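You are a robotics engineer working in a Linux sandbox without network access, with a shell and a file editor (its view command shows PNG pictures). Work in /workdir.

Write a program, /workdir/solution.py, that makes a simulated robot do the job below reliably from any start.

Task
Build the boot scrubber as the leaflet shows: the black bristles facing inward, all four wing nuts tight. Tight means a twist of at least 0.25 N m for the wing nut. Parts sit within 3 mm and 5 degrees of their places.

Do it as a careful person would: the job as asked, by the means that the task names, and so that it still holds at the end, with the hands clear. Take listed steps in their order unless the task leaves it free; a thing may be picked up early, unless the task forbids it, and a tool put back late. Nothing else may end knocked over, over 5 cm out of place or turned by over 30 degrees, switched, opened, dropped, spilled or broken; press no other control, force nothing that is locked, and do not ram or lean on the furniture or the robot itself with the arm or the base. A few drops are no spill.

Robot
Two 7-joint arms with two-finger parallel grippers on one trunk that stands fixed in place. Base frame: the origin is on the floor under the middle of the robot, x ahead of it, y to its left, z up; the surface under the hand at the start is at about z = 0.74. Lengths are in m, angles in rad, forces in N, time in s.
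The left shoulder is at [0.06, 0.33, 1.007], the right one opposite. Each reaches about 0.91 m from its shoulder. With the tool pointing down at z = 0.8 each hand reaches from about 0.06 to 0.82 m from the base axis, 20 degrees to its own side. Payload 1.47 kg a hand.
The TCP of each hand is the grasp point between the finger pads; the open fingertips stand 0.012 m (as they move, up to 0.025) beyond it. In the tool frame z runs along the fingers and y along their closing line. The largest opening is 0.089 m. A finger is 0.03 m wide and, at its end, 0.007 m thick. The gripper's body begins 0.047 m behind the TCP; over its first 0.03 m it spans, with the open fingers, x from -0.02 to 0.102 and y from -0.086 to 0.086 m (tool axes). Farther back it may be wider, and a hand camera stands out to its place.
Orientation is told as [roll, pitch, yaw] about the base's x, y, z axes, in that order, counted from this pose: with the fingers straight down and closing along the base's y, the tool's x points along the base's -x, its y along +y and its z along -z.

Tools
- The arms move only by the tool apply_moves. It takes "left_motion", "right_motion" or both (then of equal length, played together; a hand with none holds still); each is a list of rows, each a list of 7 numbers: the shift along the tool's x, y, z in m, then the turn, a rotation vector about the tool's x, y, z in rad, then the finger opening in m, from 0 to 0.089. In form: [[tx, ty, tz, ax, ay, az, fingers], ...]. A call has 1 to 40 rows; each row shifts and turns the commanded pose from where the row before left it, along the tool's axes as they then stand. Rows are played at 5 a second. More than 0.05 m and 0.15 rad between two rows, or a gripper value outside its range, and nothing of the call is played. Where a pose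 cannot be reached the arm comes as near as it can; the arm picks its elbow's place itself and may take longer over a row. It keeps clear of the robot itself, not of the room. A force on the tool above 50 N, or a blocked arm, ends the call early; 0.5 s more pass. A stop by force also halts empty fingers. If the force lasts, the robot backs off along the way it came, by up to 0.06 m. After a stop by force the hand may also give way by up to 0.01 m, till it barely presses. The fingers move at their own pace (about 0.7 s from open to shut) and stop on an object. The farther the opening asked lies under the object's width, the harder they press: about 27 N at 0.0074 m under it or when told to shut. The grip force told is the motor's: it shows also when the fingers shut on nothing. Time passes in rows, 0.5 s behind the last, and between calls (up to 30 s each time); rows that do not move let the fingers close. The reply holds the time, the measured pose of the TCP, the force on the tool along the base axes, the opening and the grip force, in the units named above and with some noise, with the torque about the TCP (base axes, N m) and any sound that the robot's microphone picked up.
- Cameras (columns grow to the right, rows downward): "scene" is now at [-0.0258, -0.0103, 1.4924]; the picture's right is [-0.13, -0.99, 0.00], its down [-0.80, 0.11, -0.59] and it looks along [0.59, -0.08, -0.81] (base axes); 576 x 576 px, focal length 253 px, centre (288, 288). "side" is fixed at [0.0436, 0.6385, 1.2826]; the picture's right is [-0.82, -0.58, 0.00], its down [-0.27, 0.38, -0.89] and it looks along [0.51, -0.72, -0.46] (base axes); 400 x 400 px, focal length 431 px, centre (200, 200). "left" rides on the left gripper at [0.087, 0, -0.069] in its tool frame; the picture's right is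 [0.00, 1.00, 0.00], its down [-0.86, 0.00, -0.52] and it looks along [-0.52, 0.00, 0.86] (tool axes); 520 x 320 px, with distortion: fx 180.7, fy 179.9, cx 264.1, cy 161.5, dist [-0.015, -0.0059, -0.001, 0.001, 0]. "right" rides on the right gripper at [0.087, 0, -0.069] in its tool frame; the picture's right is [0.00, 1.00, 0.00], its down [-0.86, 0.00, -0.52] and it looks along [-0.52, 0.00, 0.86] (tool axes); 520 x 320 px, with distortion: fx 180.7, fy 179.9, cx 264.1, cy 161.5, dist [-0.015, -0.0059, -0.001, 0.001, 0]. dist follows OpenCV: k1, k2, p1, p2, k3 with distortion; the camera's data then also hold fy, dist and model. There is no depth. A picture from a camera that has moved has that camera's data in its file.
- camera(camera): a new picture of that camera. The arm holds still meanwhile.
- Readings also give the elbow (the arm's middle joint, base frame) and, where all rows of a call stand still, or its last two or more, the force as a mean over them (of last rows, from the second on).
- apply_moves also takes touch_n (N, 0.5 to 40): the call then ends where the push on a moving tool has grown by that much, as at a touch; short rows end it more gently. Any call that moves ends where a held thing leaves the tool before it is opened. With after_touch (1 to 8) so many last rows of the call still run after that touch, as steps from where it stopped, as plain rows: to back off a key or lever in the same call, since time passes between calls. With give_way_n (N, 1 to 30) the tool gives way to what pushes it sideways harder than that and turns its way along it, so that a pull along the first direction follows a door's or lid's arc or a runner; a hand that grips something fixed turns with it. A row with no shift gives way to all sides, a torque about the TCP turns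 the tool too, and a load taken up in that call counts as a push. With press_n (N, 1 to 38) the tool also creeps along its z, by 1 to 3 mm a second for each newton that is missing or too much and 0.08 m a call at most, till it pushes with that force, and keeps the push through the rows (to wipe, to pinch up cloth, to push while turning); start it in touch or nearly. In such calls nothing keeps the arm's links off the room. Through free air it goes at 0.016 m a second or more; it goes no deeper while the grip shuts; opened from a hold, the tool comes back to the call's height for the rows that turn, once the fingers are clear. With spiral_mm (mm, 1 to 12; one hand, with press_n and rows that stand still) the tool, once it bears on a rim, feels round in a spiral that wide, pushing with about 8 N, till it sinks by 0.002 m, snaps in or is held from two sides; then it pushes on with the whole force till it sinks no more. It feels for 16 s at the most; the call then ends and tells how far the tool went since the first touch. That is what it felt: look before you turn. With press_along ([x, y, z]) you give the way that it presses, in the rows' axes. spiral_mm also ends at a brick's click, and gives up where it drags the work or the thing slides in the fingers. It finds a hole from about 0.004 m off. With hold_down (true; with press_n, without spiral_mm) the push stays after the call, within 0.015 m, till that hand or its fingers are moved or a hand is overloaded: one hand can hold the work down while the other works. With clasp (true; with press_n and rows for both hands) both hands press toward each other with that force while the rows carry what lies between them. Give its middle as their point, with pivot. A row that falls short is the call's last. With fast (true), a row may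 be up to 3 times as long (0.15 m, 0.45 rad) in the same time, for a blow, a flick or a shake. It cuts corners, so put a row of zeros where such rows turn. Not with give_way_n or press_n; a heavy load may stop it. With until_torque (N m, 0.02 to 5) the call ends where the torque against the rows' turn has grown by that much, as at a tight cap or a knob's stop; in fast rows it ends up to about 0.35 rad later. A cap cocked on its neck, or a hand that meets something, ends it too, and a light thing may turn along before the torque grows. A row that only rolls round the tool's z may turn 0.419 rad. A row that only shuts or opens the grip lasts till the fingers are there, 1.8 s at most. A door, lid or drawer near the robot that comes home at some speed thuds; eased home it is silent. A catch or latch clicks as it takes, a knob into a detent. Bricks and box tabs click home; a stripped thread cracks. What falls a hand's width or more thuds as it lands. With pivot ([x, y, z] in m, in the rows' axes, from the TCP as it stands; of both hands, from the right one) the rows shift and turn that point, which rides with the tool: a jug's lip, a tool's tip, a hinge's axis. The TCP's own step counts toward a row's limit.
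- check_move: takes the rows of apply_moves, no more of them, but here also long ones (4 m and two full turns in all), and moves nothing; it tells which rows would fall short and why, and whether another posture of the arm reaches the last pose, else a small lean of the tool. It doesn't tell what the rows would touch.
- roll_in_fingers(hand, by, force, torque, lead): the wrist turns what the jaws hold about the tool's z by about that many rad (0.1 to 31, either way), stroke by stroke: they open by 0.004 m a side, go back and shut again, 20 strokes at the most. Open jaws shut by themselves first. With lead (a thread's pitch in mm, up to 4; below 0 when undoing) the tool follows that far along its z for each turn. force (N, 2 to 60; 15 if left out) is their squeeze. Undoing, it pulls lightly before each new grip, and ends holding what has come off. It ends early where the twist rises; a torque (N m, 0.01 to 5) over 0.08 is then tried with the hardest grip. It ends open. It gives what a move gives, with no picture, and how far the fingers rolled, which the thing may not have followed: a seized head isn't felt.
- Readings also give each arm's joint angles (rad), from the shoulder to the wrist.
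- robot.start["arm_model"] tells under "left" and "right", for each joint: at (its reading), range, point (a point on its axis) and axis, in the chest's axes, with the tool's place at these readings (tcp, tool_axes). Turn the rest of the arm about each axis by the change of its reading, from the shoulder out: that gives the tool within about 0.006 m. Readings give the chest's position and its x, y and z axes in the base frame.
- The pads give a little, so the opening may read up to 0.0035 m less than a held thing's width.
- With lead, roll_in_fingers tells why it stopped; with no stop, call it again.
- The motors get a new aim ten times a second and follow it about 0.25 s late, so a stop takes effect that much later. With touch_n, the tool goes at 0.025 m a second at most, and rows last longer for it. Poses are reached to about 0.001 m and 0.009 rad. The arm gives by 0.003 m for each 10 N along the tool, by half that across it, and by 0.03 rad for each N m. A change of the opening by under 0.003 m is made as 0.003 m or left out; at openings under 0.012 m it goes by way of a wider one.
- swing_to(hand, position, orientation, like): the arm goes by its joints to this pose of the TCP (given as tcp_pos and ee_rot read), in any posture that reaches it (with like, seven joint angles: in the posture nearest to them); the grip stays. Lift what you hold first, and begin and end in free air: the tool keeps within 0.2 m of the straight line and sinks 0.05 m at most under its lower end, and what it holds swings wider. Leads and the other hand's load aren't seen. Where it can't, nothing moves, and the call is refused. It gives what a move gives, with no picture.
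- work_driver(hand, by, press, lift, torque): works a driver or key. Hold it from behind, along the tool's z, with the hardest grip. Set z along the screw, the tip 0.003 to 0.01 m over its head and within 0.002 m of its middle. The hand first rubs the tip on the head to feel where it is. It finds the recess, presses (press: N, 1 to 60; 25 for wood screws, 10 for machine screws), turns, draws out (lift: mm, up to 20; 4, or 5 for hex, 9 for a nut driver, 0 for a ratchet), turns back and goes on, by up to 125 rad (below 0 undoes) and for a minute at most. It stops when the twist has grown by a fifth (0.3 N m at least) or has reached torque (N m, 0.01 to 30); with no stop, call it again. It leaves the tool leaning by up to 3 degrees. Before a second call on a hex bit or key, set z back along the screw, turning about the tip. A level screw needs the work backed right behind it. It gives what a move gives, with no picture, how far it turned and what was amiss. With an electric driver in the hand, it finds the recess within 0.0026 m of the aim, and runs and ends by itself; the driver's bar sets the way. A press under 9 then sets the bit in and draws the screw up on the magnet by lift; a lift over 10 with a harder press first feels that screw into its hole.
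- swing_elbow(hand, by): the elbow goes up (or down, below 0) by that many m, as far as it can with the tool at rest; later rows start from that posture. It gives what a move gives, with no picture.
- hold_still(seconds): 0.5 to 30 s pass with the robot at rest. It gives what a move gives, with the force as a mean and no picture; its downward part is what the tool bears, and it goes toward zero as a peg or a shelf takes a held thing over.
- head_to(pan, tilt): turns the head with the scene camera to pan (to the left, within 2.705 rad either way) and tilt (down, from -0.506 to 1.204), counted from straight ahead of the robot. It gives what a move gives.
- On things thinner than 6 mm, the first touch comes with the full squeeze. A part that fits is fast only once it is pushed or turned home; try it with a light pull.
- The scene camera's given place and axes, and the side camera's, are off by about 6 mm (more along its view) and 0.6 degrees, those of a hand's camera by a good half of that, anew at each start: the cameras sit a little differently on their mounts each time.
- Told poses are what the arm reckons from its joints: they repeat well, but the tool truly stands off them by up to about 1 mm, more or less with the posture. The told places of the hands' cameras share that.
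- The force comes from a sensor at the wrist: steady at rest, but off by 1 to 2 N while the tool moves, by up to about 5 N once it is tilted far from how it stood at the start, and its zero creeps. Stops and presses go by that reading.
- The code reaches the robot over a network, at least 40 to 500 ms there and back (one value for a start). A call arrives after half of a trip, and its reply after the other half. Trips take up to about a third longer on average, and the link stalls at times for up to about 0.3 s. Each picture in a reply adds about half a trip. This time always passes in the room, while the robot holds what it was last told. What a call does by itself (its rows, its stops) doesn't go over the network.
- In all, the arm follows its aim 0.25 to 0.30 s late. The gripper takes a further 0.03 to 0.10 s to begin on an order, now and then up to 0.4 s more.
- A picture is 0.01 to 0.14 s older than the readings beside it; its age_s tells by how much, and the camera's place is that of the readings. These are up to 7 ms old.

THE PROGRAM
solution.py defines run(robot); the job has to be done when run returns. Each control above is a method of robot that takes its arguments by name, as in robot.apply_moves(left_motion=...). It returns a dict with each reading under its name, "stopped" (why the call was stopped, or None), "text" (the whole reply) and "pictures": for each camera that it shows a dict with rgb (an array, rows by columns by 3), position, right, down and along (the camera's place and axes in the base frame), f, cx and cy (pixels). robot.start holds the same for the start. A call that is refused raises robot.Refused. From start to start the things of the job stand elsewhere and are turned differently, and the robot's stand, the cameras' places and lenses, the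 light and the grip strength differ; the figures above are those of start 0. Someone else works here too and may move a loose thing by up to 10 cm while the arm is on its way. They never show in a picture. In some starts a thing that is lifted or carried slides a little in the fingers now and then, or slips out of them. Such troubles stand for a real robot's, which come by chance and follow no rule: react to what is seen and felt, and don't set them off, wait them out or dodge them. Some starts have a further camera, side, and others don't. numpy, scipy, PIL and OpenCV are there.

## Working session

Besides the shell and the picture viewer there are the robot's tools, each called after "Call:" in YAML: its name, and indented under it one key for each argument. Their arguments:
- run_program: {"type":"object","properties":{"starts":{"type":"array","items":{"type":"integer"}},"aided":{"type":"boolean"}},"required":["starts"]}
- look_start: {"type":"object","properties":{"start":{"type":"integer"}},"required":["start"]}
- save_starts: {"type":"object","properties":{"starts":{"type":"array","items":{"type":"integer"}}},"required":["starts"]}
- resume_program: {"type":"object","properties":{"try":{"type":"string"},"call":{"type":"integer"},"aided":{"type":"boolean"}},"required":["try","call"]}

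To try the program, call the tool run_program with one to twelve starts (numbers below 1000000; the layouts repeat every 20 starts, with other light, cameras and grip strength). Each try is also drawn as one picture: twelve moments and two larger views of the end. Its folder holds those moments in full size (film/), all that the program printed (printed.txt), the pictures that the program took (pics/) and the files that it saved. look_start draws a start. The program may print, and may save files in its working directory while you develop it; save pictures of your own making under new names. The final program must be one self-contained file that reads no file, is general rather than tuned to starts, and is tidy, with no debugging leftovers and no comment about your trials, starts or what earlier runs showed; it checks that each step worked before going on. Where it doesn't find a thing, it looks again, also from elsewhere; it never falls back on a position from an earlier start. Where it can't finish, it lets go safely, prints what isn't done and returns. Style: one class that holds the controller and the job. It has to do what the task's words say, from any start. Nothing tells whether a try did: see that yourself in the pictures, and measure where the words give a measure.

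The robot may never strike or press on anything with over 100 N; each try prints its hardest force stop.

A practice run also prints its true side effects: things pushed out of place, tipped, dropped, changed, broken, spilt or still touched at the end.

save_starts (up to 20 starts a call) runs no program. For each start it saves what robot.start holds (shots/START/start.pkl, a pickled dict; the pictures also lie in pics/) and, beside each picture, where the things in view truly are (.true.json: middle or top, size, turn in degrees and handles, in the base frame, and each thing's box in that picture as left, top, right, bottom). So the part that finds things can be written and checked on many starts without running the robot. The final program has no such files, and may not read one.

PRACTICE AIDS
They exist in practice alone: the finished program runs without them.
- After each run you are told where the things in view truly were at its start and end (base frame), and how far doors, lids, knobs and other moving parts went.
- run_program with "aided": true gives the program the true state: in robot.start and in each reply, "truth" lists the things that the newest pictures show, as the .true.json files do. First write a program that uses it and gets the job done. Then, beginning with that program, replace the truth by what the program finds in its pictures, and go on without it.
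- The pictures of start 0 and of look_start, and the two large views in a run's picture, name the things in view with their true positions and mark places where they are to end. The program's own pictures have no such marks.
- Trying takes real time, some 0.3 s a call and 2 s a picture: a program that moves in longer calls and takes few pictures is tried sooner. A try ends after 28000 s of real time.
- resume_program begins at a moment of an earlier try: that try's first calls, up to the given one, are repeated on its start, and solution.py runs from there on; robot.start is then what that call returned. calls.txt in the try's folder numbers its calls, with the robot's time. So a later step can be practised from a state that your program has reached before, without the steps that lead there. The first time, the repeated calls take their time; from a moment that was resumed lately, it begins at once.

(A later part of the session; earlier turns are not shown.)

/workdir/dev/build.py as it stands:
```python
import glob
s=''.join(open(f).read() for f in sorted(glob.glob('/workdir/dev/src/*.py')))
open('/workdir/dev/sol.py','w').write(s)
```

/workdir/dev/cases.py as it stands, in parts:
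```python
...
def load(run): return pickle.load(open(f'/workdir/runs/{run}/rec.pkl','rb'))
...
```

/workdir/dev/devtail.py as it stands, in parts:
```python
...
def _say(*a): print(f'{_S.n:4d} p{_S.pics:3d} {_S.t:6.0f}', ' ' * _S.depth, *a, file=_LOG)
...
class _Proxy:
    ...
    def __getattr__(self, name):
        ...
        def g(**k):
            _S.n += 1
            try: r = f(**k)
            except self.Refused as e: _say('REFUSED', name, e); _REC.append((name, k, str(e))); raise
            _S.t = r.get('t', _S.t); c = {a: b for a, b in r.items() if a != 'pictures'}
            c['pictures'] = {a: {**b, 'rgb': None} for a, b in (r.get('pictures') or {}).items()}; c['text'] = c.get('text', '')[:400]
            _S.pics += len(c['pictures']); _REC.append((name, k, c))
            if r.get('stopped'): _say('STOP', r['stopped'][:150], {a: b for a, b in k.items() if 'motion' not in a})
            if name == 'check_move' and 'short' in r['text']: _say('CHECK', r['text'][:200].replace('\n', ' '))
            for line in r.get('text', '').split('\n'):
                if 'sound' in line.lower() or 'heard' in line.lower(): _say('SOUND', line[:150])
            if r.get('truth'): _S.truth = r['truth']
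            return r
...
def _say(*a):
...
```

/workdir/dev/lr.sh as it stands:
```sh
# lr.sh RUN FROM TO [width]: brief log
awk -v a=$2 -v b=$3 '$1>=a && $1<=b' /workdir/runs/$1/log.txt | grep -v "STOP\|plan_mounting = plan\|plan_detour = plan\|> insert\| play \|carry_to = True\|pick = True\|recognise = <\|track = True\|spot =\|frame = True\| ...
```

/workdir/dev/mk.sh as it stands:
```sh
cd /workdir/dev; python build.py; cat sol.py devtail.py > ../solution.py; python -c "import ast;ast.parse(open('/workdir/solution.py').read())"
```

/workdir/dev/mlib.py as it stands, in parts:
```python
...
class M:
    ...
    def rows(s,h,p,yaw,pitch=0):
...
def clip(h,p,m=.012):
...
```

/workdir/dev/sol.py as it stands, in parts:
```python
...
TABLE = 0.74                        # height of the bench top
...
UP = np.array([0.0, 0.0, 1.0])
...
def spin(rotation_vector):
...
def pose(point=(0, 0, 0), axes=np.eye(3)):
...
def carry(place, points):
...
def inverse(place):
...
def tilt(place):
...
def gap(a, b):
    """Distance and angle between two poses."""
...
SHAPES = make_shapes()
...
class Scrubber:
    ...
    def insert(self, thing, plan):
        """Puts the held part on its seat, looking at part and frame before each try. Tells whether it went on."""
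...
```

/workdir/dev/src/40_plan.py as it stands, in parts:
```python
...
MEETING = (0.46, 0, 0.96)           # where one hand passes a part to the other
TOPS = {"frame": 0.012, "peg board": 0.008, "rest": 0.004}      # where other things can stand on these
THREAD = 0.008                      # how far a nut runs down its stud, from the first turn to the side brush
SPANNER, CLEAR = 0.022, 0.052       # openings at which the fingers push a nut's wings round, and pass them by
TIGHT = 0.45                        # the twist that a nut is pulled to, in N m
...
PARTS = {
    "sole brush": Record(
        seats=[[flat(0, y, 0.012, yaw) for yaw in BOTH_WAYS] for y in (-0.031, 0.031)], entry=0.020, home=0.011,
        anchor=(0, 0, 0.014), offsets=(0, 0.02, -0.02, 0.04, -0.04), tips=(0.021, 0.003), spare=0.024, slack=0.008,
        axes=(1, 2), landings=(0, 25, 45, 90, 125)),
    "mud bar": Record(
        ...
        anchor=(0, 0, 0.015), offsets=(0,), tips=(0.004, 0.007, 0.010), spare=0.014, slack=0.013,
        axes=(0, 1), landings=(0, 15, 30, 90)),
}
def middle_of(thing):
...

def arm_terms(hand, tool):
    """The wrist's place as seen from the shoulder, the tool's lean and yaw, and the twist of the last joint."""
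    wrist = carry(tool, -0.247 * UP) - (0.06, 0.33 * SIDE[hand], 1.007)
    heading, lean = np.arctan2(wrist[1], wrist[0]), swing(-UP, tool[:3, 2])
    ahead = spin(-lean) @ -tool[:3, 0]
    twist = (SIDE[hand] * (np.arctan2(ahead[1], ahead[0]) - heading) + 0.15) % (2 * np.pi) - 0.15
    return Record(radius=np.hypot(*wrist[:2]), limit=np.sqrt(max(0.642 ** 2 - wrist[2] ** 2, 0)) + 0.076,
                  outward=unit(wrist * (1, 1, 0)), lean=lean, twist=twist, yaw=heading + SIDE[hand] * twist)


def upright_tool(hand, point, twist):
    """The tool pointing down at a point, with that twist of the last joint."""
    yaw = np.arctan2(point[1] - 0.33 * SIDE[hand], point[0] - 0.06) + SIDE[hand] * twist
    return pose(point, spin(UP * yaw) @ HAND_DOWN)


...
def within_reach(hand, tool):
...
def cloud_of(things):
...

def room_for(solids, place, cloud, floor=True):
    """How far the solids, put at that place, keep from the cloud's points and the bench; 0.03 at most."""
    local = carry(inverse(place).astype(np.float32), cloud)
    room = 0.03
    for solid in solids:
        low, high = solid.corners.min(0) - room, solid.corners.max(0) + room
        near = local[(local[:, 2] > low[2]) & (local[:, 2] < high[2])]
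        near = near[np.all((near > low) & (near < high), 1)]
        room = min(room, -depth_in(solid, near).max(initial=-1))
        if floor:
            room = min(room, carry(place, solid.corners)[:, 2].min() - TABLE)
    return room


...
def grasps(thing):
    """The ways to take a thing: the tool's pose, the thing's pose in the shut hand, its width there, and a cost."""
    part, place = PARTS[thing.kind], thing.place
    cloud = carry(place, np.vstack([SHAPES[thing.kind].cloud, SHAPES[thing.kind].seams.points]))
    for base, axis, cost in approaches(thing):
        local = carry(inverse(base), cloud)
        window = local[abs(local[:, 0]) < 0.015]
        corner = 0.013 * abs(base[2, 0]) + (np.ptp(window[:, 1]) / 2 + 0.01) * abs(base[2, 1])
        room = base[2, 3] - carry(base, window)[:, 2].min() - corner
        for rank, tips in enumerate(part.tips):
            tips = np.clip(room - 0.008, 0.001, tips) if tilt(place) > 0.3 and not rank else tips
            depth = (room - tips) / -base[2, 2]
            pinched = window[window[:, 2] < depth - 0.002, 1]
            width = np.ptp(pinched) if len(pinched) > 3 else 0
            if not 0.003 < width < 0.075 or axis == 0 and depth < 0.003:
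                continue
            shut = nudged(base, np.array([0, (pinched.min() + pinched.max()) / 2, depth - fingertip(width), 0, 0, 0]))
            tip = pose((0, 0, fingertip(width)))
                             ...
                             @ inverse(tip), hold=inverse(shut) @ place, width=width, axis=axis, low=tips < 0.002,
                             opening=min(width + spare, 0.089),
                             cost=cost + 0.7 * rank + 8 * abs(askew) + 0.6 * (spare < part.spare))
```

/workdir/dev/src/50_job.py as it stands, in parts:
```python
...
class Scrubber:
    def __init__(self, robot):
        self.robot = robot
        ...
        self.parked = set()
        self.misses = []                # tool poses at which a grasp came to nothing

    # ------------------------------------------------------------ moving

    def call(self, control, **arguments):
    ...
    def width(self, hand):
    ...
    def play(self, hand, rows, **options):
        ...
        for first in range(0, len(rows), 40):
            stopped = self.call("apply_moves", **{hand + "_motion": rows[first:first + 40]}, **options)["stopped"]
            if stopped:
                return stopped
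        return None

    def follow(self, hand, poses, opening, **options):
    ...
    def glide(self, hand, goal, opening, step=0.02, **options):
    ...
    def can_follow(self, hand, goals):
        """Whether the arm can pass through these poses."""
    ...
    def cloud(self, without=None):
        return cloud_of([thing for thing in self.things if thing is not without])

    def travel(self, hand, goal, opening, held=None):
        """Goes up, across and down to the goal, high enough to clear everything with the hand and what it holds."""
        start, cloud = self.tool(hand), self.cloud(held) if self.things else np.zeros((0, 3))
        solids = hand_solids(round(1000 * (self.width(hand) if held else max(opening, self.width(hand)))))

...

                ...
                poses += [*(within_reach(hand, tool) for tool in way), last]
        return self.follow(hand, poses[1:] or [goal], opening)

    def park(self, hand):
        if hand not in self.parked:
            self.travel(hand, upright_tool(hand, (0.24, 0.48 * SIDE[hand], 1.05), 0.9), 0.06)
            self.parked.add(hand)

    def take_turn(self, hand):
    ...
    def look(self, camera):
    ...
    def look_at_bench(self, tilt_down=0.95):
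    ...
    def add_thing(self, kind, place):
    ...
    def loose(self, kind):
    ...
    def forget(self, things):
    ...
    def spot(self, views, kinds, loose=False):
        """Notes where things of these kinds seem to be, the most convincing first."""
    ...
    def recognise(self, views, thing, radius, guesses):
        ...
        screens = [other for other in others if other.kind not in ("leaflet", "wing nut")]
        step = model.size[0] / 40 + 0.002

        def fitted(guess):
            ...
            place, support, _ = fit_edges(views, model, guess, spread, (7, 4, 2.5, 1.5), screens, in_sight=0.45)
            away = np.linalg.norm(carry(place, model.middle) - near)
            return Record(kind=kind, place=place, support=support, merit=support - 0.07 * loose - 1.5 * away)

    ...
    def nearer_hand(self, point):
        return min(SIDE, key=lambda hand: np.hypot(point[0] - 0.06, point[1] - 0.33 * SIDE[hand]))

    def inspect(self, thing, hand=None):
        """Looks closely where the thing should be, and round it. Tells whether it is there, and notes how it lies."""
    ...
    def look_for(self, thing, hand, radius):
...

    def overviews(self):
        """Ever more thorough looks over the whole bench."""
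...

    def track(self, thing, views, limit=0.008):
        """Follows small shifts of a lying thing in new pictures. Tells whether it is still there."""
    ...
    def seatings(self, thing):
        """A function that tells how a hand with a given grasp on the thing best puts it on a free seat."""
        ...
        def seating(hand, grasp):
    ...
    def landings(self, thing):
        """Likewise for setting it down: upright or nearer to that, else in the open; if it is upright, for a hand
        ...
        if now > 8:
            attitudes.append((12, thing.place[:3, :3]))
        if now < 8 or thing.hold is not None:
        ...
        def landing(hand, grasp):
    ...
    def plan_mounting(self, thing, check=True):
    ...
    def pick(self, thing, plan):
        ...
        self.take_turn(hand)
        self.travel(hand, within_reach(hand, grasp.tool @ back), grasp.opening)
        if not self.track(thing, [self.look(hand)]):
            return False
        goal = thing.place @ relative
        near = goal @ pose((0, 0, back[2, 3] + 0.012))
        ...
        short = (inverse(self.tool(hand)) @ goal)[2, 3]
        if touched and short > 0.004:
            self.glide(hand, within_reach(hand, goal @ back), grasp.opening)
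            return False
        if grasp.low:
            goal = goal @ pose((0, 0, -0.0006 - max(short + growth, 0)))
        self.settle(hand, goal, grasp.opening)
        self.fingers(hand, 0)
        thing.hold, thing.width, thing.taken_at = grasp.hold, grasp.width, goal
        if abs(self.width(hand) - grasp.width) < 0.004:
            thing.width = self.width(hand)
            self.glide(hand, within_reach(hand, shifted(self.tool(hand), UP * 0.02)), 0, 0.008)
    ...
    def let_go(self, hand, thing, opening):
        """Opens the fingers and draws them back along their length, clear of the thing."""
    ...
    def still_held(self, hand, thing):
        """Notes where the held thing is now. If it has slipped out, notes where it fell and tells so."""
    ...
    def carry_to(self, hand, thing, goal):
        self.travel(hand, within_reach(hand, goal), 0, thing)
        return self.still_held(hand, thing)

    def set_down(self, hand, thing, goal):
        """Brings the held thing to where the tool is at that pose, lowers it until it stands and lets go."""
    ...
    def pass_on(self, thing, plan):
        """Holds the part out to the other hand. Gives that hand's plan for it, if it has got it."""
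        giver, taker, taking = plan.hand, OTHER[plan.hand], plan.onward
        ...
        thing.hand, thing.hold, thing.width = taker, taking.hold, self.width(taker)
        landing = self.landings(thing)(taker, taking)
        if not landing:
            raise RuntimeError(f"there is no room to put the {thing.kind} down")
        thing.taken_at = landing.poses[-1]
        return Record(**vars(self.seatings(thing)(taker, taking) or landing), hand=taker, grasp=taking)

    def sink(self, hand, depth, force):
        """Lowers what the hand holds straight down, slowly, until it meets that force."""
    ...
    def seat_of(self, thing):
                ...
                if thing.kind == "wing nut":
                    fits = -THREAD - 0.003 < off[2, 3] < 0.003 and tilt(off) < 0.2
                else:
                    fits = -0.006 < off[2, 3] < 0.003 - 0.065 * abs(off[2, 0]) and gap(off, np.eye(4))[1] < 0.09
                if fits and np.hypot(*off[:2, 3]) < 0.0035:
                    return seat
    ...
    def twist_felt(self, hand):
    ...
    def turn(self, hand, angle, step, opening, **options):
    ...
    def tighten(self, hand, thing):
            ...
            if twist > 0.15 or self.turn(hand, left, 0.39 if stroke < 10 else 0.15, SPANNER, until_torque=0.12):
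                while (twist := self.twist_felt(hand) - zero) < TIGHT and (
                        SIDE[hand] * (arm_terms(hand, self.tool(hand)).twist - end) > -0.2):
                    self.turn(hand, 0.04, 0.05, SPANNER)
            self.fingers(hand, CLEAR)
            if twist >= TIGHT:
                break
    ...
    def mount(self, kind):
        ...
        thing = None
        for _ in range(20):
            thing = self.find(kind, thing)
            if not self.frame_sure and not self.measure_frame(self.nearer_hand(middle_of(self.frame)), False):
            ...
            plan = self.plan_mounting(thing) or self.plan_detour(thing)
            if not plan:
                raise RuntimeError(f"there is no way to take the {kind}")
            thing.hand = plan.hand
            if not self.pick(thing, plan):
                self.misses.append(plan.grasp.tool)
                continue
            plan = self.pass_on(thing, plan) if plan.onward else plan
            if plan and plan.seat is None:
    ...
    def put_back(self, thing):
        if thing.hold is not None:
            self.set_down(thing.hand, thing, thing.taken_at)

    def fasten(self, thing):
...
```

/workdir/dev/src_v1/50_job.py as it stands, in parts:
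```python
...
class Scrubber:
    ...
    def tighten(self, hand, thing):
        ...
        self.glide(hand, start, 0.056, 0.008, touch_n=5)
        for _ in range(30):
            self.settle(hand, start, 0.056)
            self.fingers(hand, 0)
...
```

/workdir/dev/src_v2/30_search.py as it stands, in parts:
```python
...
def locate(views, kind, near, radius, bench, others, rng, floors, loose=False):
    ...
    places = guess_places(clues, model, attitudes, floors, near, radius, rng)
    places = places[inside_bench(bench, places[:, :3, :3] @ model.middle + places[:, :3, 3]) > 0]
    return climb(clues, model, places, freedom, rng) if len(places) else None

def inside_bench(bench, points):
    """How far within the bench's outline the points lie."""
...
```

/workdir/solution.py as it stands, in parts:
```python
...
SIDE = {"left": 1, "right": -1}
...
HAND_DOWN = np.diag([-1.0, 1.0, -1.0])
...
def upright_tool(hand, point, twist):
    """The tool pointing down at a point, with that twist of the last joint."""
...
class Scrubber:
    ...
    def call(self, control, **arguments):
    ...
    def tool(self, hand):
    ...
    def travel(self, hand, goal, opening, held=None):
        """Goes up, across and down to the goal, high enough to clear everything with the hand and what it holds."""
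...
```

View /workdir/view/a0.png

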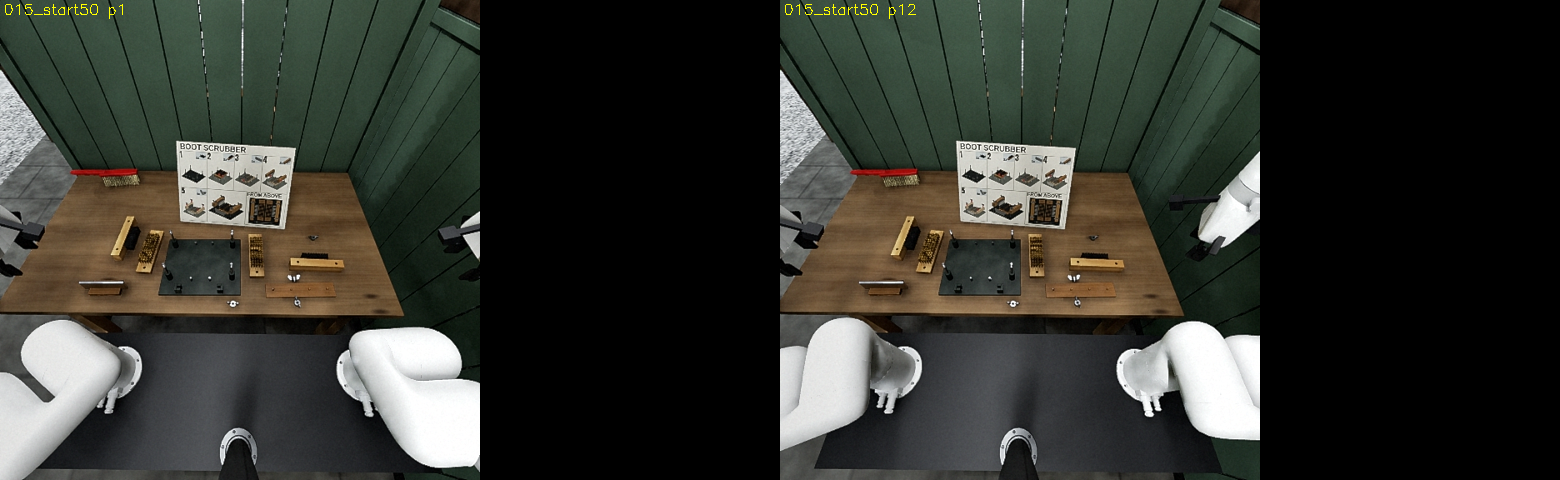

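```bash
cd /workdir/dev; cat > x5.py <<'E'


def _st(job, h, what, r=None):
    rd = job.readings
    print(what, 't%.1f' % rd['t'], h[0], np.round(rd[h + '_tcp_pos'], 3), np.round(rd[h + '_ee_rot'], 2), 'j', np.round(rd[h + '_joint angles'], 2), 'el', np.round(rd[h + '_elbow'], 2), [(k, str(v)[:90]) for k, v in (r or {}).items() if not k.startswith(('left_', 'right_', 'chest', 'head', 'text', 'pictures', 'truth')) and k != 't' and 'allow' not in k and v is not None])
def _swing(job, h, tool, like):
    try: r = job.call('swing_to', hand=h, position=tool[:3, 3].tolist(), orientation=Rotation.from_matrix(tool[:3, :3] @ HAND_DOWN).as_euler('xyz').tolist(), like=like)
    except job.robot.Refused as e: r = {'refused': str(e)}
    _st(job, h, 'swing_to', r)
def _TEST(job):
    for h in ('right', 'left'):
        s = SIDE[h]
        park = upright_tool(h, (0.24, 0.48 * s, 1.05), 0.9)
        _st(job, h, 'start')
        _swing(job, h, park, [-0.69, -0.8, 0, 2.4, 0, 1.5, -2.2])
        for x, y, z, tw in ((0.5, 0.0, 0.92, 3), (0.35, 0.45, 0.9, 1), (0.55, -0.05, 0.92, 5), (0.3, 0.2, 0.9, 2), (0.55, 0.45, 0.9, 4), (0.55, -0.05, 0.92, 1), (0.3, 0.45, 0.9, 2), (0.55, -0.05, 0.92, 4)):
            job.travel(h, upright_tool(h, (x, y * s, z), tw), 0.06); _st(job, h, 'travel')
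            if h == 'left':
                r = job.call('swing_elbow', hand=h, by=0.3); _st(job, h, '  elbow', r)
        r = job.call('swing_elbow', hand=h, by=0.3); _st(job, h, '  elbow', r)
        _swing(job, h, job.tool(h), [0.66, 0.6, 0, 1.5, 0, 1.0, 0.9])
        _swing(job, h, park, [-0.69, -0.8, 0, 2.4, 0, 1.5, -2.2])
E
sh mk.sh; cat x5.py >> ../solution.py
```

```text
(no output)
```

Call:
run_program:
  starts: [10]
  aided: true

```text
start 10: the program ran to its end; ended at 146 s after 34 calls; force stops 0; side effects: none; picture: runs/016_start10/film.png
truly, at the start (base frame, m): scrubber frame middle [0.394, 0.133, 0.794], turned -89.0 degrees; sole brush middle [0.451, 0.328, 0.761], turned -94.0 degrees; side brush middle [0.502, 0.421, 0.76], turned -92.0 degrees; sole brush middle [0.438, -0.057, 0.761], turned -89.0 degrees; side brush middle [0.405, -0.264, 0.76], turned -2.0 degrees; mud bar middle [0.304, 0.443, 0.766], turned -89.0 degrees; wing nut middle [0.253, 0.022, 0.751], turned 86.0 degrees; wing nut middle [0.347, -0.185, 0.749], turned -90.0 degrees; wing nut middle [0.259, -0.184, 0.751], turned -164.0 degrees; wing nut middle [0.52, -0.28, 0.751], turned 94.0 degrees; slotted rest middle [0.304, 0.443, 0.748], turned -89.0 degrees; scrubber leaflet middle [0.678, 0.027, 0.873], turned -95.0 degrees; peg board middle [0.305, -0.2, 0.748], turned -89.0 degrees
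truly, at the end (base frame, m): scrubber frame middle [0.394, 0.133, 0.794], turned -89.0 degrees; sole brush middle [0.451, 0.328, 0.761], turned -94.0 degrees; side brush middle [0.502, 0.421, 0.76], turned -92.0 degrees; sole brush middle [0.438, -0.057, 0.761], turned -89.0 degrees; side brush middle [0.405, -0.264, 0.76], turned -2.0 degrees; mud bar middle [0.304, 0.443, 0.766], turned -89.0 degrees; wing nut middle [0.253, 0.022, 0.751], turned 86.0 degrees; wing nut middle [0.347, -0.185, 0.749], turned -90.0 degrees; wing nut middle [0.259, -0.184, 0.751], turned -164.0 degrees; wing nut middle [0.52, -0.28, 0.751], turned 94.0 degrees; slotted rest middle [0.304, 0.443, 0.748], turned -89.0 degrees; peg board middle [0.305, -0.2, 0.748], turned -89.0 degrees
  2.56  2.67 -0.35  0.97 -1.85] el [-0.05  0.38  1.28] [('left hand out of reach, approached as far as the arm can', 'row 1')]
travel t91.7 l [ 0.551 -0.05   0.92 ] [ 0.    0.   -1.94] j [-2.04 -0.64  2.53  1.4   0.37  1.22  1.65] el [0.18 0.16 1.22] []
  elbow t92.9 l [ 0.551 -0.05   0.92 ] [ 0.    0.   -1.94] j [-2.19 -0.59  2.74  1.41  0.23  1.19  1.72] el [0.19 0.18 1.22] [('left hand out of reach, approached as far as the arm can', 'row 1')]
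travel t100.8 l [0.299 0.199 0.9  ] [0.  0.  1.5] j [-2.03  0.75  2.54  2.78 -0.46  1.07 -0.76] el [0.01 0.49 1.25] []
  elbow t102.0 l [0.299 0.199 0.9  ] [0.  0.  1.5] j [-2.28  0.67  2.78  2.79 -0.26  1.   -0.92] el [-0.02  0.45  1.27] [('left hand out of reach, approached as far as the arm can', 'row 1')]
travel t109.7 l [0.549 0.451 0.899] [ 0.   -0.01 -2.04] j [-2.61 -0.27  2.31  2.    0.25  0.97  0.68] el [0.18 0.31 1.28] []
  elbow t110.7 l [0.549 0.451 0.899] [ 0.   -0.01 -2.04] j [-2.61 -0.27  2.31  2.    0.25  0.97  0.68] el [0.18 0.31 1.28] [('left hand out of reach, approached as far as the arm can', 'row 1')]
travel t122.0 l [ 0.549 -0.05   0.918] [ 0.   -0.01  0.34] j [-2.09 -0.61  2.61  1.42  0.31  1.19 -2.32] el [0.18 0.16 1.22] []
  elbow t123.1 l [ 0.549 -0.05   0.918] [ 0.   -0.01  0.34] j [-2.21 -0.58  2.78  1.43  0.21  1.18 -2.26] el [0.2  0.18 1.23] [('left hand out of reach, approached as far as the arm can', 'row 1')]
travel t129.3 l [0.3  0.45 0.9 ] [0.   0.   2.46] j [-2.75  0.92  2.33  2.76 -0.66  1.2  -0.57] el [-0.12  0.45  1.21] []
  elbow t130.5 l [0.3  0.45 0.9 ] [0.   0.   2.46] j [-3.04  0.75  2.58  2.79 -0.43  1.06 -0.78] el [-0.1   0.38  1.25] [('left hand out of reach, approached as far as the arm can', 'row 1')]
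travel t135.5 l [ 0.551 -0.05   0.919] [-0.   -0.   -2.95] j [-2.09 -0.62  2.59  1.4   0.33  1.22  0.66] el [0.19 0.16 1.22] []
  elbow t136.6 l [ 0.551 -0.05   0.919] [-0.   -0.   -2.95] j [-2.22 -0.59  2.77  1.41  0.21  1.19  0.73] el [0.2  0.18 1.22] [('left hand out of reach, approached as far as the arm can', 'row 1')]
  elbow t137.6 l [ 0.551 -0.05   0.919] [-0.   -0.   -2.95] j [-2.21 -0.59  2.77  1.41  0.22  1.19  0.73] el [0.2  0.18 1.22] [('left hand out of reach, approached as far as the arm can', 'row 1')]
swing_to t141.8 l [ 0.551 -0.049  0.919] [-0.   -0.   -2.95] j [ 0.67  0.56 -0.02  1.41  0.02  1.18  0.84] el [0.22 0.21 1.23] []
swing_to t146.1 l [0.24 0.48 1.05] [-0.   0.   1.6] j [-0.62 -0.86 -0.05  2.49 -0.03  1.52 -2.19] el [-0.1   0.22  1.24] []
```

```bash
cd /workdir; cut -c1-220 runs/016_start10/printed.txt | head -28; python - <<'E'
import sys; sys.path.insert(0,'/workdir/dev')
from cases import *
st,rec,cs=load('016_start10')
for n,k,r in rec:
    if n in('swing_to','swing_elbow'): print(n,{q:w for q,w in r.items() if not q.startswith(('left_','right_','chest','head','text','pictures','truth'))} if isinstance(r,dict) else r)
E
```

```text
start t0.0 r [ 0.382 -0.084  1.124] [0. 0. 0.] j [ 0.75 -0.23 -0.09  1.83 -0.02  1.54 -2.47] el [ 0.05 -0.34  1.3 ] []
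swing_to t2.4 r [ 0.24 -0.48  1.05] [ 0.  -0.  -1.6] j [-0.62 -0.87 -0.04  2.49 -0.03  1.52 -2.2 ] el [-0.1  -0.22  1.24] []
travel t7.6 r [0.497 0.002 0.919] [-0.01  0.   -2.35] j [-1.6  -0.55  2.06  1.76  0.54  1.16 -0.5 ] el [ 0.11 -0.16  1.24] []
travel t12.0 r [ 0.348 -0.45   0.902] [ 0.  -0.  -1.4] j [-2.27  1.1   2.06  2.6  -0.93  1.4  -1.35] el [-0.07 -0.55  1.16] []
travel t20.1 r [0.548 0.051 0.918] [0.   0.01 1.95] j [-1.85 -0.75  2.22  1.39  0.6   1.29  1.53] el [ 0.16 -0.13  1.2 ] []
travel t28.1 r [ 0.3 -0.2  0.9] [ 0.   0.  -1.5] j [-1.77  0.92  2.32  2.76 -0.68  1.2  -0.57] el [ 0.06 -0.54  1.21] []
travel t35.8 r [ 0.549 -0.45   0.9  ] [ 0.   -0.    2.04] j [-1.19  0.34  1.03  2.   -0.35  1.    1.11] el [ 0.15 -0.43  1.27] []
travel t47.1 r [0.55  0.05  0.919] [-0.   -0.   -0.34] j [-0.11  1.02  1.34  1.36 -0.98  1.49 -1.65] el [ 0.32 -0.31  1.15] []
travel t53.2 r [ 0.301 -0.45   0.9  ] [-0.    0.   -2.46] j [-2.45  1.22  2.15  2.72 -0.91  1.47 -0.34] el [-0.12 -0.53  1.13] []
travel t58.2 r [0.55  0.05  0.919] [ 0.   -0.    2.95] j [-1.85 -0.77  2.19  1.39  0.62  1.31  0.51] el [ 0.16 -0.12  1.2 ] []
  elbow t59.6 r [0.55 0.05 0.92] [ 0.   -0.    2.95] j [-2.14 -0.6   2.68  1.41  0.28  1.2   0.7 ] el [ 0.19 -0.17  1.22] [('right hand out of reach, approached as far as the arm can', 'row 1')]
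swing_to t63.7 r [0.55  0.05  0.919] [ 0.   -0.    2.94] j [ 0.67  0.56 -0.02  1.42  0.01  1.17  0.85] el [ 0.22 -0.21  1.23] []
swing_to t68.0 r [ 0.239 -0.48   1.05 ] [ 0.    0.   -1.59] j [-0.62 -0.86 -0.05  2.48 -0.04  1.52 -2.2 ] el [-0.09 -0.22  1.24] []
start t68.0 l [0.409 0.216 1.052] [0. 0. 0.] j [ 1.45 -0.66 -0.84  2.14 -0.48  1.48 -2.37] el [0.08 0.48 1.26] []
swing_to t71.2 l [0.24 0.48 1.05] [0.   0.   1.59] j [-0.62 -0.86 -0.05  2.49 -0.04  1.52 -2.2 ] el [-0.09  0.22  1.24] []
travel t76.4 l [ 0.501 -0.     0.92 ] [0.   0.   2.36] j [-1.6  -0.56  2.05  1.76  0.55  1.16 -0.51] el [0.11 0.16 1.24] []
  elbow t77.9 l [0.501 0.    0.92 ] [ 0.   -0.    2.36] j [-2.12 -0.34  2.7   1.78  0.16  1.06 -0.25] el [0.15 0.22 1.27] [('left hand out of reach, approached as far as the arm can', 'row 1')]
travel t82.2 l [0.349 0.45  0.9  ] [-0.   -0.    1.39] j [-2.51  0.8   2.18  2.64 -0.7   1.14 -1.56] el [-0.07  0.48  1.23] []
  elbow t83.6 l [0.349 0.45  0.9  ] [-0.   -0.    1.39] j [-2.94  0.55  2.56  2.67 -0.35  0.97 -1.85] el [-0.05  0.38  1.28] [('left hand out of reach, approached as far as the arm can', 'row 1')]
travel t91.7 l [ 0.551 -0.05   0.92 ] [ 0.    0.   -1.94] j [-2.04 -0.64  2.53  1.4   0.37  1.22  1.65] el [0.18 0.16 1.22] []
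  elbow t92.9 l [ 0.551 -0.05   0.92 ] [ 0.    0.   -1.94] j [-2.19 -0.59  2.74  1.41  0.23  1.19  1.72] el [0.19 0.18 1.22] [('left hand out of reach, approached as far as the arm can', 'row 1')]
travel t100.8 l [0.299 0.199 0.9  ] [0.  0.  1.5] j [-2.03  0.75  2.54  2.78 -0.46  1.07 -0.76] el [0.01 0.49 1.25] []
  elbow t102.0 l [0.299 0.199 0.9  ] [0.  0.  1.5] j [-2.28  0.67  2.78  2.79 -0.26  1.   -0.92] el [-0.02  0.45  1.27] [('left hand out of reach, approached as far as the arm can', 'row 1')]
travel t109.7 l [0.549 0.451 0.899] [ 0.   -0.01 -2.04] j [-2.61 -0.27  2.31  2.    0.25  0.97  0.68] el [0.18 0.31 1.28] []
  elbow t110.7 l [0.549 0.451 0.899] [ 0.   -0.01 -2.04] j [-2.61 -0.27  2.31  2.    0.25  0.97  0.68] el [0.18 0.31 1.28] [('left hand out of reach, approached as far as the arm can', 'row 1')]
travel t122.0 l [ 0.549 -0.05   0.918] [ 0.   -0.01  0.34] j [-2.09 -0.61  2.61  1.42  0.31  1.19 -2.32] el [0.18 0.16 1.22] []
  elbow t123.1 l [ 0.549 -0.05   0.918] [ 0.   -0.01  0.34] j [-2.21 -0.58  2.78  1.43  0.21  1.18 -2.26] el [0.2  0.18 1.23] [('left hand out of reach, approached as far as the arm can', 'row 1')]
travel t129.3 l [0.3  0.45 0.9 ] [0.   0.   2.46] j [-2.75  0.92  2.33  2.76 -0.66  1.2  -0.57] el [-0.12  0.45  1.21] []
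swing_to {'stopped': None, 't': 2.4}
swing_elbow {'stopped': None, 't': 59.6, 'right hand out of reach, approached as far as the arm can': 'row 1'}
swing_to {'stopped': None, 't': 63.7}
swing_to {'stopped': None, 't': 68.0}
swing_to {'stopped': None, 't': 71.2}
swing_elbow {'stopped': None, 't': 77.9, 'left hand out of reach, approached as far as the arm can': 'row 1'}
swing_elbow {'stopped': None, 't': 83.6, 'left hand out of reach, approached as far as the arm can': 'row 1'}
swing_elbow {'stopped': None, 't': 92.9, 'left hand out of reach, approached as far as the arm can': 'row 1'}
swing_elbow {'stopped': None, 't': 102.0, 'left hand out of reach, approached as far as the arm can': 'row 1'}
swing_elbow {'stopped': None, 't': 110.7, 'left hand out of reach, approached as far as the arm can': 'row 1'}
swing_elbow {'stopped': None, 't': 123.1, 'left hand out of reach, approached as far as the arm can': 'row 1'}
swing_elbow {'stopped': None, 't': 130.5, 'left hand out of reach, approached as far as the arm can': 'row 1'}
swing_elbow {'stopped': None, 't': 136.6, 'left hand out of reach, approached as far as the arm can': 'row 1'}
swing_elbow {'stopped': None, 't': 137.6, 'left hand out of reach, approached as far as the arm can': 'row 1'}
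swing_to {'stopped': None, 't': 141.8}
swing_to {'stopped': None, 't': 146.1}
```

```bash
cd /workdir/dev; rm -rf src_v3; cp -r src src_v3; python - <<'E'
import re
def sub(path, old, new, count=1):
    s=open(path).read(); assert s.count(old)>=1, old[:60]; assert count!=1 or s.count(old)==1, ('many',old[:60]); open(path,'w').write(s.replace(old,new))
J='src/50_job.py'; P='src/40_plan.py'; S='src/30_search.py'
# ---- posture, arrival
sub(P,'''TOPS = {''','''PARKED = (-0.62, -0.86, 0.0, 2.49, 0.0, 1.52, -2.2)     # the joints of an arm that is out of the way, its elbow high
SHORT = "out of reach"              # how a reply tells that the arm fell short
TOPS = {''')
sub(J,'''            stopped = self.call("apply_moves", **{hand + "_motion": rows[first:first + 40]}, **options)["stopped"]
            if stopped:
                return stopped
        return None
''','''            reply = self.call("apply_moves", **{hand + "_motion": rows[first:first + 40]}, **options)
            if reply["stopped"] or SHORT in reply["text"]:
                return reply["stopped"] or SHORT
        return None
''')
sub(J,'''        return cloud_of([thing for thing in self.things if thing is not without])

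''','''        """Points of all that a hand has to keep clear of."""
        return np.vstack([cloud_of([thing for thing in self.things if thing is not without]), fence(self.bench)])

''')
sub(J,'''        return self.follow(hand, poses[1:] or [goal], opening)

    def park(self, hand):
        if hand not in self.parked:
            self.travel(hand, upright_tool(hand, (0.24, 0.48 * SIDE[hand], 1.05), 0.9), 0.06)
            self.parked.add(hand)
''','''        poses = poses[1:] or [goal]
        while poses and self.follow(hand, poses, opening) == SHORT:
            poses = poses[np.argmin([np.dot(gap(self.tool(hand), tool), (1, 0.2)) for tool in poses]) + 1:]
        if not held:
            self.raise_elbow(hand)
        return np.all(np.less(gap(self.tool(hand), goal), (0.02, 0.2)))

    def raise_elbow(self, hand):
        """Left to itself the elbow sinks outward, toward walls and the ends of the joints' ranges."""
        elbow = self.readings[hand + "_elbow"] - shoulder(hand)
        if abs(np.cross(arm_terms(hand, self.tool(hand)).outward, elbow)[2]) > 0.11:
            self.call("swing_elbow", hand=hand, by=0.3)

    def park(self, hand):
        """Draws the hand back and up, then swings the arm aside."""
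        if hand in self.parked:
            return
        arm, aside = arm_terms(hand, self.tool(hand)), upright_tool(hand, (0.24, 0.48 * SIDE[hand], 1.05), 0.9)
        ahead = spin(UP * np.clip(np.arcsin(arm.outward[1]), -0.45, 0.45))[:, 0]
        self.travel(hand, upright_tool(hand, shoulder(hand) + 0.38 * ahead, np.clip(arm.twist, 0.6, 5.4)), 0.06)
        try:
            self.call("swing_to", hand=hand, position=aside[:3, 3].tolist(), like=list(PARKED),
                      orientation=Rotation.from_matrix(aside[:3, :3] @ HAND_DOWN).as_euler("xyz").tolist())
        except self.robot.Refused:
            self.travel(hand, aside, 0.06)
        self.parked.add(hand)
''')
sub(J,'''        """Goes up, across and down to the goal, high enough to clear everything with the hand and what it holds."""''',
'''        """Goes up, across and down to the goal, high enough to clear everything with the hand and what it holds.
        Tells whether it got there."""''')
sub(P,'''def arm_terms(hand, tool):''','''def shoulder(hand):
    return np.array([0.06, 0.33 * SIDE[hand], 1.007])


def arm_terms(hand, tool):''')
sub(P,'''carry(tool, -0.247 * UP) - (0.06, 0.33 * SIDE[hand], 1.007)''','''carry(tool, -0.247 * UP) - shoulder(hand)''')
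sub(P,'''    yaw = np.arctan2(point[1] - 0.33 * SIDE[hand], point[0] - 0.06) + SIDE[hand] * twist''','''    yaw = np.arctan2(*(point - shoulder(hand))[1::-1]) + SIDE[hand] * twist''')
sub(J,'''np.hypot(point[0] - 0.06, point[1] - 0.33 * SIDE[hand]))''','''np.linalg.norm(point - shoulder(hand)))''')
sub(P,'''def room_for(''','''def fence(bench):
    """Points on two upright planes a little beyond the bench's ends, where walls may stand."""
    x, z = np.mgrid[0:0.9:0.04, TABLE:1.3:0.04].reshape(2, -1)
    return np.vstack([np.c_[x, (offset + 0.13 - normal[0] * x) / normal[1], z]
                      for normal, offset in zip(bench.normals, bench.offsets) if abs(normal[1]) > 0.7]).astype(np.float32)


def room_for(''')
sub(J,'''        self.travel(hand, within_reach(hand, goal), 0, thing)
        return self.still_held(hand, thing)
''','''        arrived = self.travel(hand, within_reach(hand, goal), 0, thing)
        return self.still_held(hand, thing) and arrived
''')
sub(J,'''        self.travel(hand, within_reach(hand, grasp.tool @ back), grasp.opening)
        if not self.track(thing, [self.look(hand)]):
            return False
''','''        if not (self.travel(hand, within_reach(hand, grasp.tool @ back), grasp.opening)
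                and self.track(thing, [self.look(hand)])):
            return False
''')
# ---- search
sub(S,'''    places = places[inside_bench(bench, places[:, :3, :3] @ model.middle + places[:, :3, 3]) > 0]
''','''    middles = places[:, :3, :3] @ model.middle + places[:, :3, 3]
    places = places[(inside_bench(bench, middles) > 0) & (at_hand(middles) | (kind == "leaflet"))]
''')
sub(P,'''def arm_terms(hand, tool):''','''def at_hand(points):
    """Whether one of the arms can get at these points of the bench."""
    return np.min([np.linalg.norm((points - shoulder(hand))[..., :2], axis=-1) for hand in SIDE], axis=0) < 0.77


def arm_terms(hand, tool):''')
sub(J,'''            away = np.linalg.norm(carry(place, model.middle) - near)
''','''            middle = carry(place, model.middle)
            away = np.linalg.norm(middle - near)
            support *= all(np.linalg.norm(middle - point) > 0.015 for point in taken)
''')
sub(J,'''        step = model.size[0] / 40 + 0.002
''','''        taken = self.ruled_out + [middle_of(other) for other in others if other.kind == kind and other.seat is not None]
        step = model.size[0] / 40 + 0.002
''')
a=open(J).read(); i=a.index('    def overviews(self):'); j=a.index('    def track(self, thing')
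a=a[:i]+'''    def searches(self, kind):
        """Ever more thorough looks for a loose part: from the head, then from close by all over the bench."""
        for shift in (0, 0.07):
            self.spot([self.look_at_bench()], [kind] * 2, loose=bool(shift))
            yield
            points = [np.array([x + shift, y + shift, TABLE]) for x in (0.29, 0.47, 0.65) for y in np.arange(-0.7, 0.7, 0.2)]
            points = [point for point in points if inside_bench(self.bench, point) > -0.03]
            first = self.nearer_hand(self.last_seen)
            for point in sorted(points, key=lambda q: np.linalg.norm(q - self.last_seen) + (self.nearer_hand(q) != first)):
                thing = self.add_thing(kind, pose(point))
                if not self.look_for(thing, self.nearer_hand(point), 0.16):
                    self.forget([thing])
                yield
            self.ruled_out = []

    def find(self, kind, latest):
        """A loose part of that kind, seen from close by: the one that was handled last, if it is still about."""
        if latest:
            if self.inspect(latest, latest.hand):
                return latest
            self.forget([latest])
            self.spot([self.look_at_bench()], [kind], loose=True)
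        for _ in itertools.chain([None], self.searches(kind)):
            while self.loose(kind):
                plans = [(self.plan_mounting(thing, False), thing) for thing in self.loose(kind)]
                plan, thing = min(plans, key=lambda pair: pair[0].cost if pair[0] else np.inf)
                if self.inspect(thing, plan and plan.hand):
                    return thing
                self.forget([thing])
        raise RuntimeError(f"no loose {kind} was found")

'''+a[j:]; open(J,'w').write(a)
sub(J,'''        self.misses = []                # tool poses at which a grasp came to nothing
''','''        self.misses = []                # tool poses at which a grasp came to nothing
        self.ruled_out = []             # points at which something looked like a part but could not be taken
        self.last_seen = shoulder("right")      # where a loose part was last seen; a search begins there
''')
sub(J,'''            if not plan:
                raise RuntimeError(f"there is no way to take the {kind}")
            thing.hand = plan.hand
''','''            if not plan:
                self.ruled_out.append(middle_of(thing))
                self.forget([thing])
                thing = None
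                continue
            thing.hand, self.last_seen = plan.hand, middle_of(thing)
''')
sub(J,'for _ in range(20):\n            thing = self.find','for _ in range(30):\n            thing = self.find')
# ---- landings
sub(P,'landings=(0, 15, 30, 90))','landings=(0, 15, 30, 90, 140))')
sub(J,'attitudes.append((12,','attitudes.append((20,')
# ---- put back, pass on
sub(J,'''        landing = self.landings(thing)(taker, taking)
        if not landing:
            raise RuntimeError(f"there is no room to put the {thing.kind} down")
        thing.taken_at = landing.poses[-1]
        return Record(**vars(self.seatings(thing)(taker, taking) or landing), hand=taker, grasp=taking)
''','''        thing.taken_at, seating = None, self.seatings(thing)(taker, taking)
        return Record(**vars(seating), hand=taker) if seating and self.can_follow(taker, seating.poses) else None
''')
sub(J,'''        """Holds the part out to the other hand. Gives that hand's plan for it, if it has got it."""''','''        """Holds the part out to the other hand. Gives that hand's plan, if it has got the part and can mount it."""''')
sub(J,'''        if thing.hold is not None:
            self.set_down(thing.hand, thing, thing.taken_at)
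''','''        """Frees the hand: puts its part where it came from or, if that was no good place, down in the open."""
        if thing.hold is not None and thing.taken_at is not None:
            self.set_down(thing.hand, thing, thing.taken_at)
        if thing.hold is not None and (landing := self.landings(thing)(thing.hand, thing)):
            self.set_down(thing.hand, thing, landing.poses[-1])
        if thing.hold is not None:
            self.sink(thing.hand, carry(thing.place, SHAPES[thing.kind].corners)[:, 2].min() - TABLE, 4)
            self.let_go(thing.hand, thing, thing.width + PARTS[thing.kind].slack)
''')
sub(J,'''        thing.hold, thing.width, thing.taken_at = grasp.hold, grasp.width, goal
        if abs(self.width(hand) - grasp.width) < 0.004:
''','''        thing.hold, thing.width = inverse(self.tool(hand)) @ thing.place if astray else grasp.hold, grasp.width
        thing.taken_at = None if astray or np.linalg.norm(middle_of(thing) - middle_of(self.frame)) < 0.14 else goal
        if abs(self.width(hand) - grasp.width) < 0.004 + 0.2 * grasp.width * astray:
''')
sub(J,'''        if touched and short > 0.004:
            self.glide(hand, within_reach(hand, goal @ back), grasp.opening)
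            return False
        if grasp.low:
            goal = goal @ pose((0, 0, -0.0006 - max(short + growth, 0)))
''','''        astray = np.abs(thing.place[2, :3]).max() < 0.985 and thing.kind != "wing nut"
        if touched and short > max(0.004, (grasp.bite - 0.01) * astray):
            self.glide(hand, within_reach(hand, goal @ back), grasp.opening)
            return False
        if grasp.low or touched and astray:
            goal = goal @ pose((0, 0, -0.0006 - max(short + growth, 0)))
''')
sub(P,'''                             opening=min(width + spare, 0.089),''','''                             opening=min(width + spare, 0.089), bite=depth - window[:, 2].min(),''')
# ---- seat check
sub(J,'''                    fits = -THREAD - 0.003 < off[2, 3] < 0.003 and tilt(off) < 0.2
''','''                    fits = -THREAD - 0.003 < off[2, 3] < 0.003 and tilt(off) < 0.2 and np.hypot(*off[:2, 3]) < 0.004
''')
sub(J,'if fits and np.hypot(*off[:2, 3]) < 0.0035:','if fits and abs(off[0, 3]) < 0.012 and abs(off[1, 3]) < 0.005:')
sub(J,'''                while (twist := self.twist_felt(hand) - zero) < TIGHT and (
                        SIDE[hand] * (arm_terms(hand, self.tool(hand)).twist - end) > -0.2):
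                    self.turn(hand, 0.04, 0.05, SPANNER)
''','''                while (twist := self.twist_felt(hand) - zero) < TIGHT and (
                        SIDE[hand] * (arm_terms(hand, self.tool(hand)).twist - end) > -0.2):
                    if self.turn(hand, 0.04, 0.05, SPANNER):
                        break
''')
D='devtail.py'
sub(D,'''            if r.get('truth')''','''            for q in r:
                if 'leant' in q or ('out of reach' in q and name == 'apply_moves'): _say('ARM', q[:60], str(r[q])[:110]); 'leant' in q and print(_S.n, q)
            if name in ('swing_elbow', 'swing_to'): _say('  ', name, k['hand'], r[k['hand'] + '_joint angles'], r[k['hand'] + '_elbow'])
            if r.get('truth')''')
E
sed -i 's/\\| play /\\| play \\|swing_elbow\\|swing_to/' lr.sh; sh mk.sh; python - <<'E'
import sys; sys.path.insert(0,'/workdir/dev')
from cases import *
st,rec,cs=load('015_start58')
print([ (n,r['taken']) for n,k,r in rec if isinstance(r,dict) and 'taken' in r][:2]); print({r['heard'] for n,k,r in rec if isinstance(r,dict) and 'heard' in r})
E
```

```text
[('camera', ''), ('camera', '')]
set()
```

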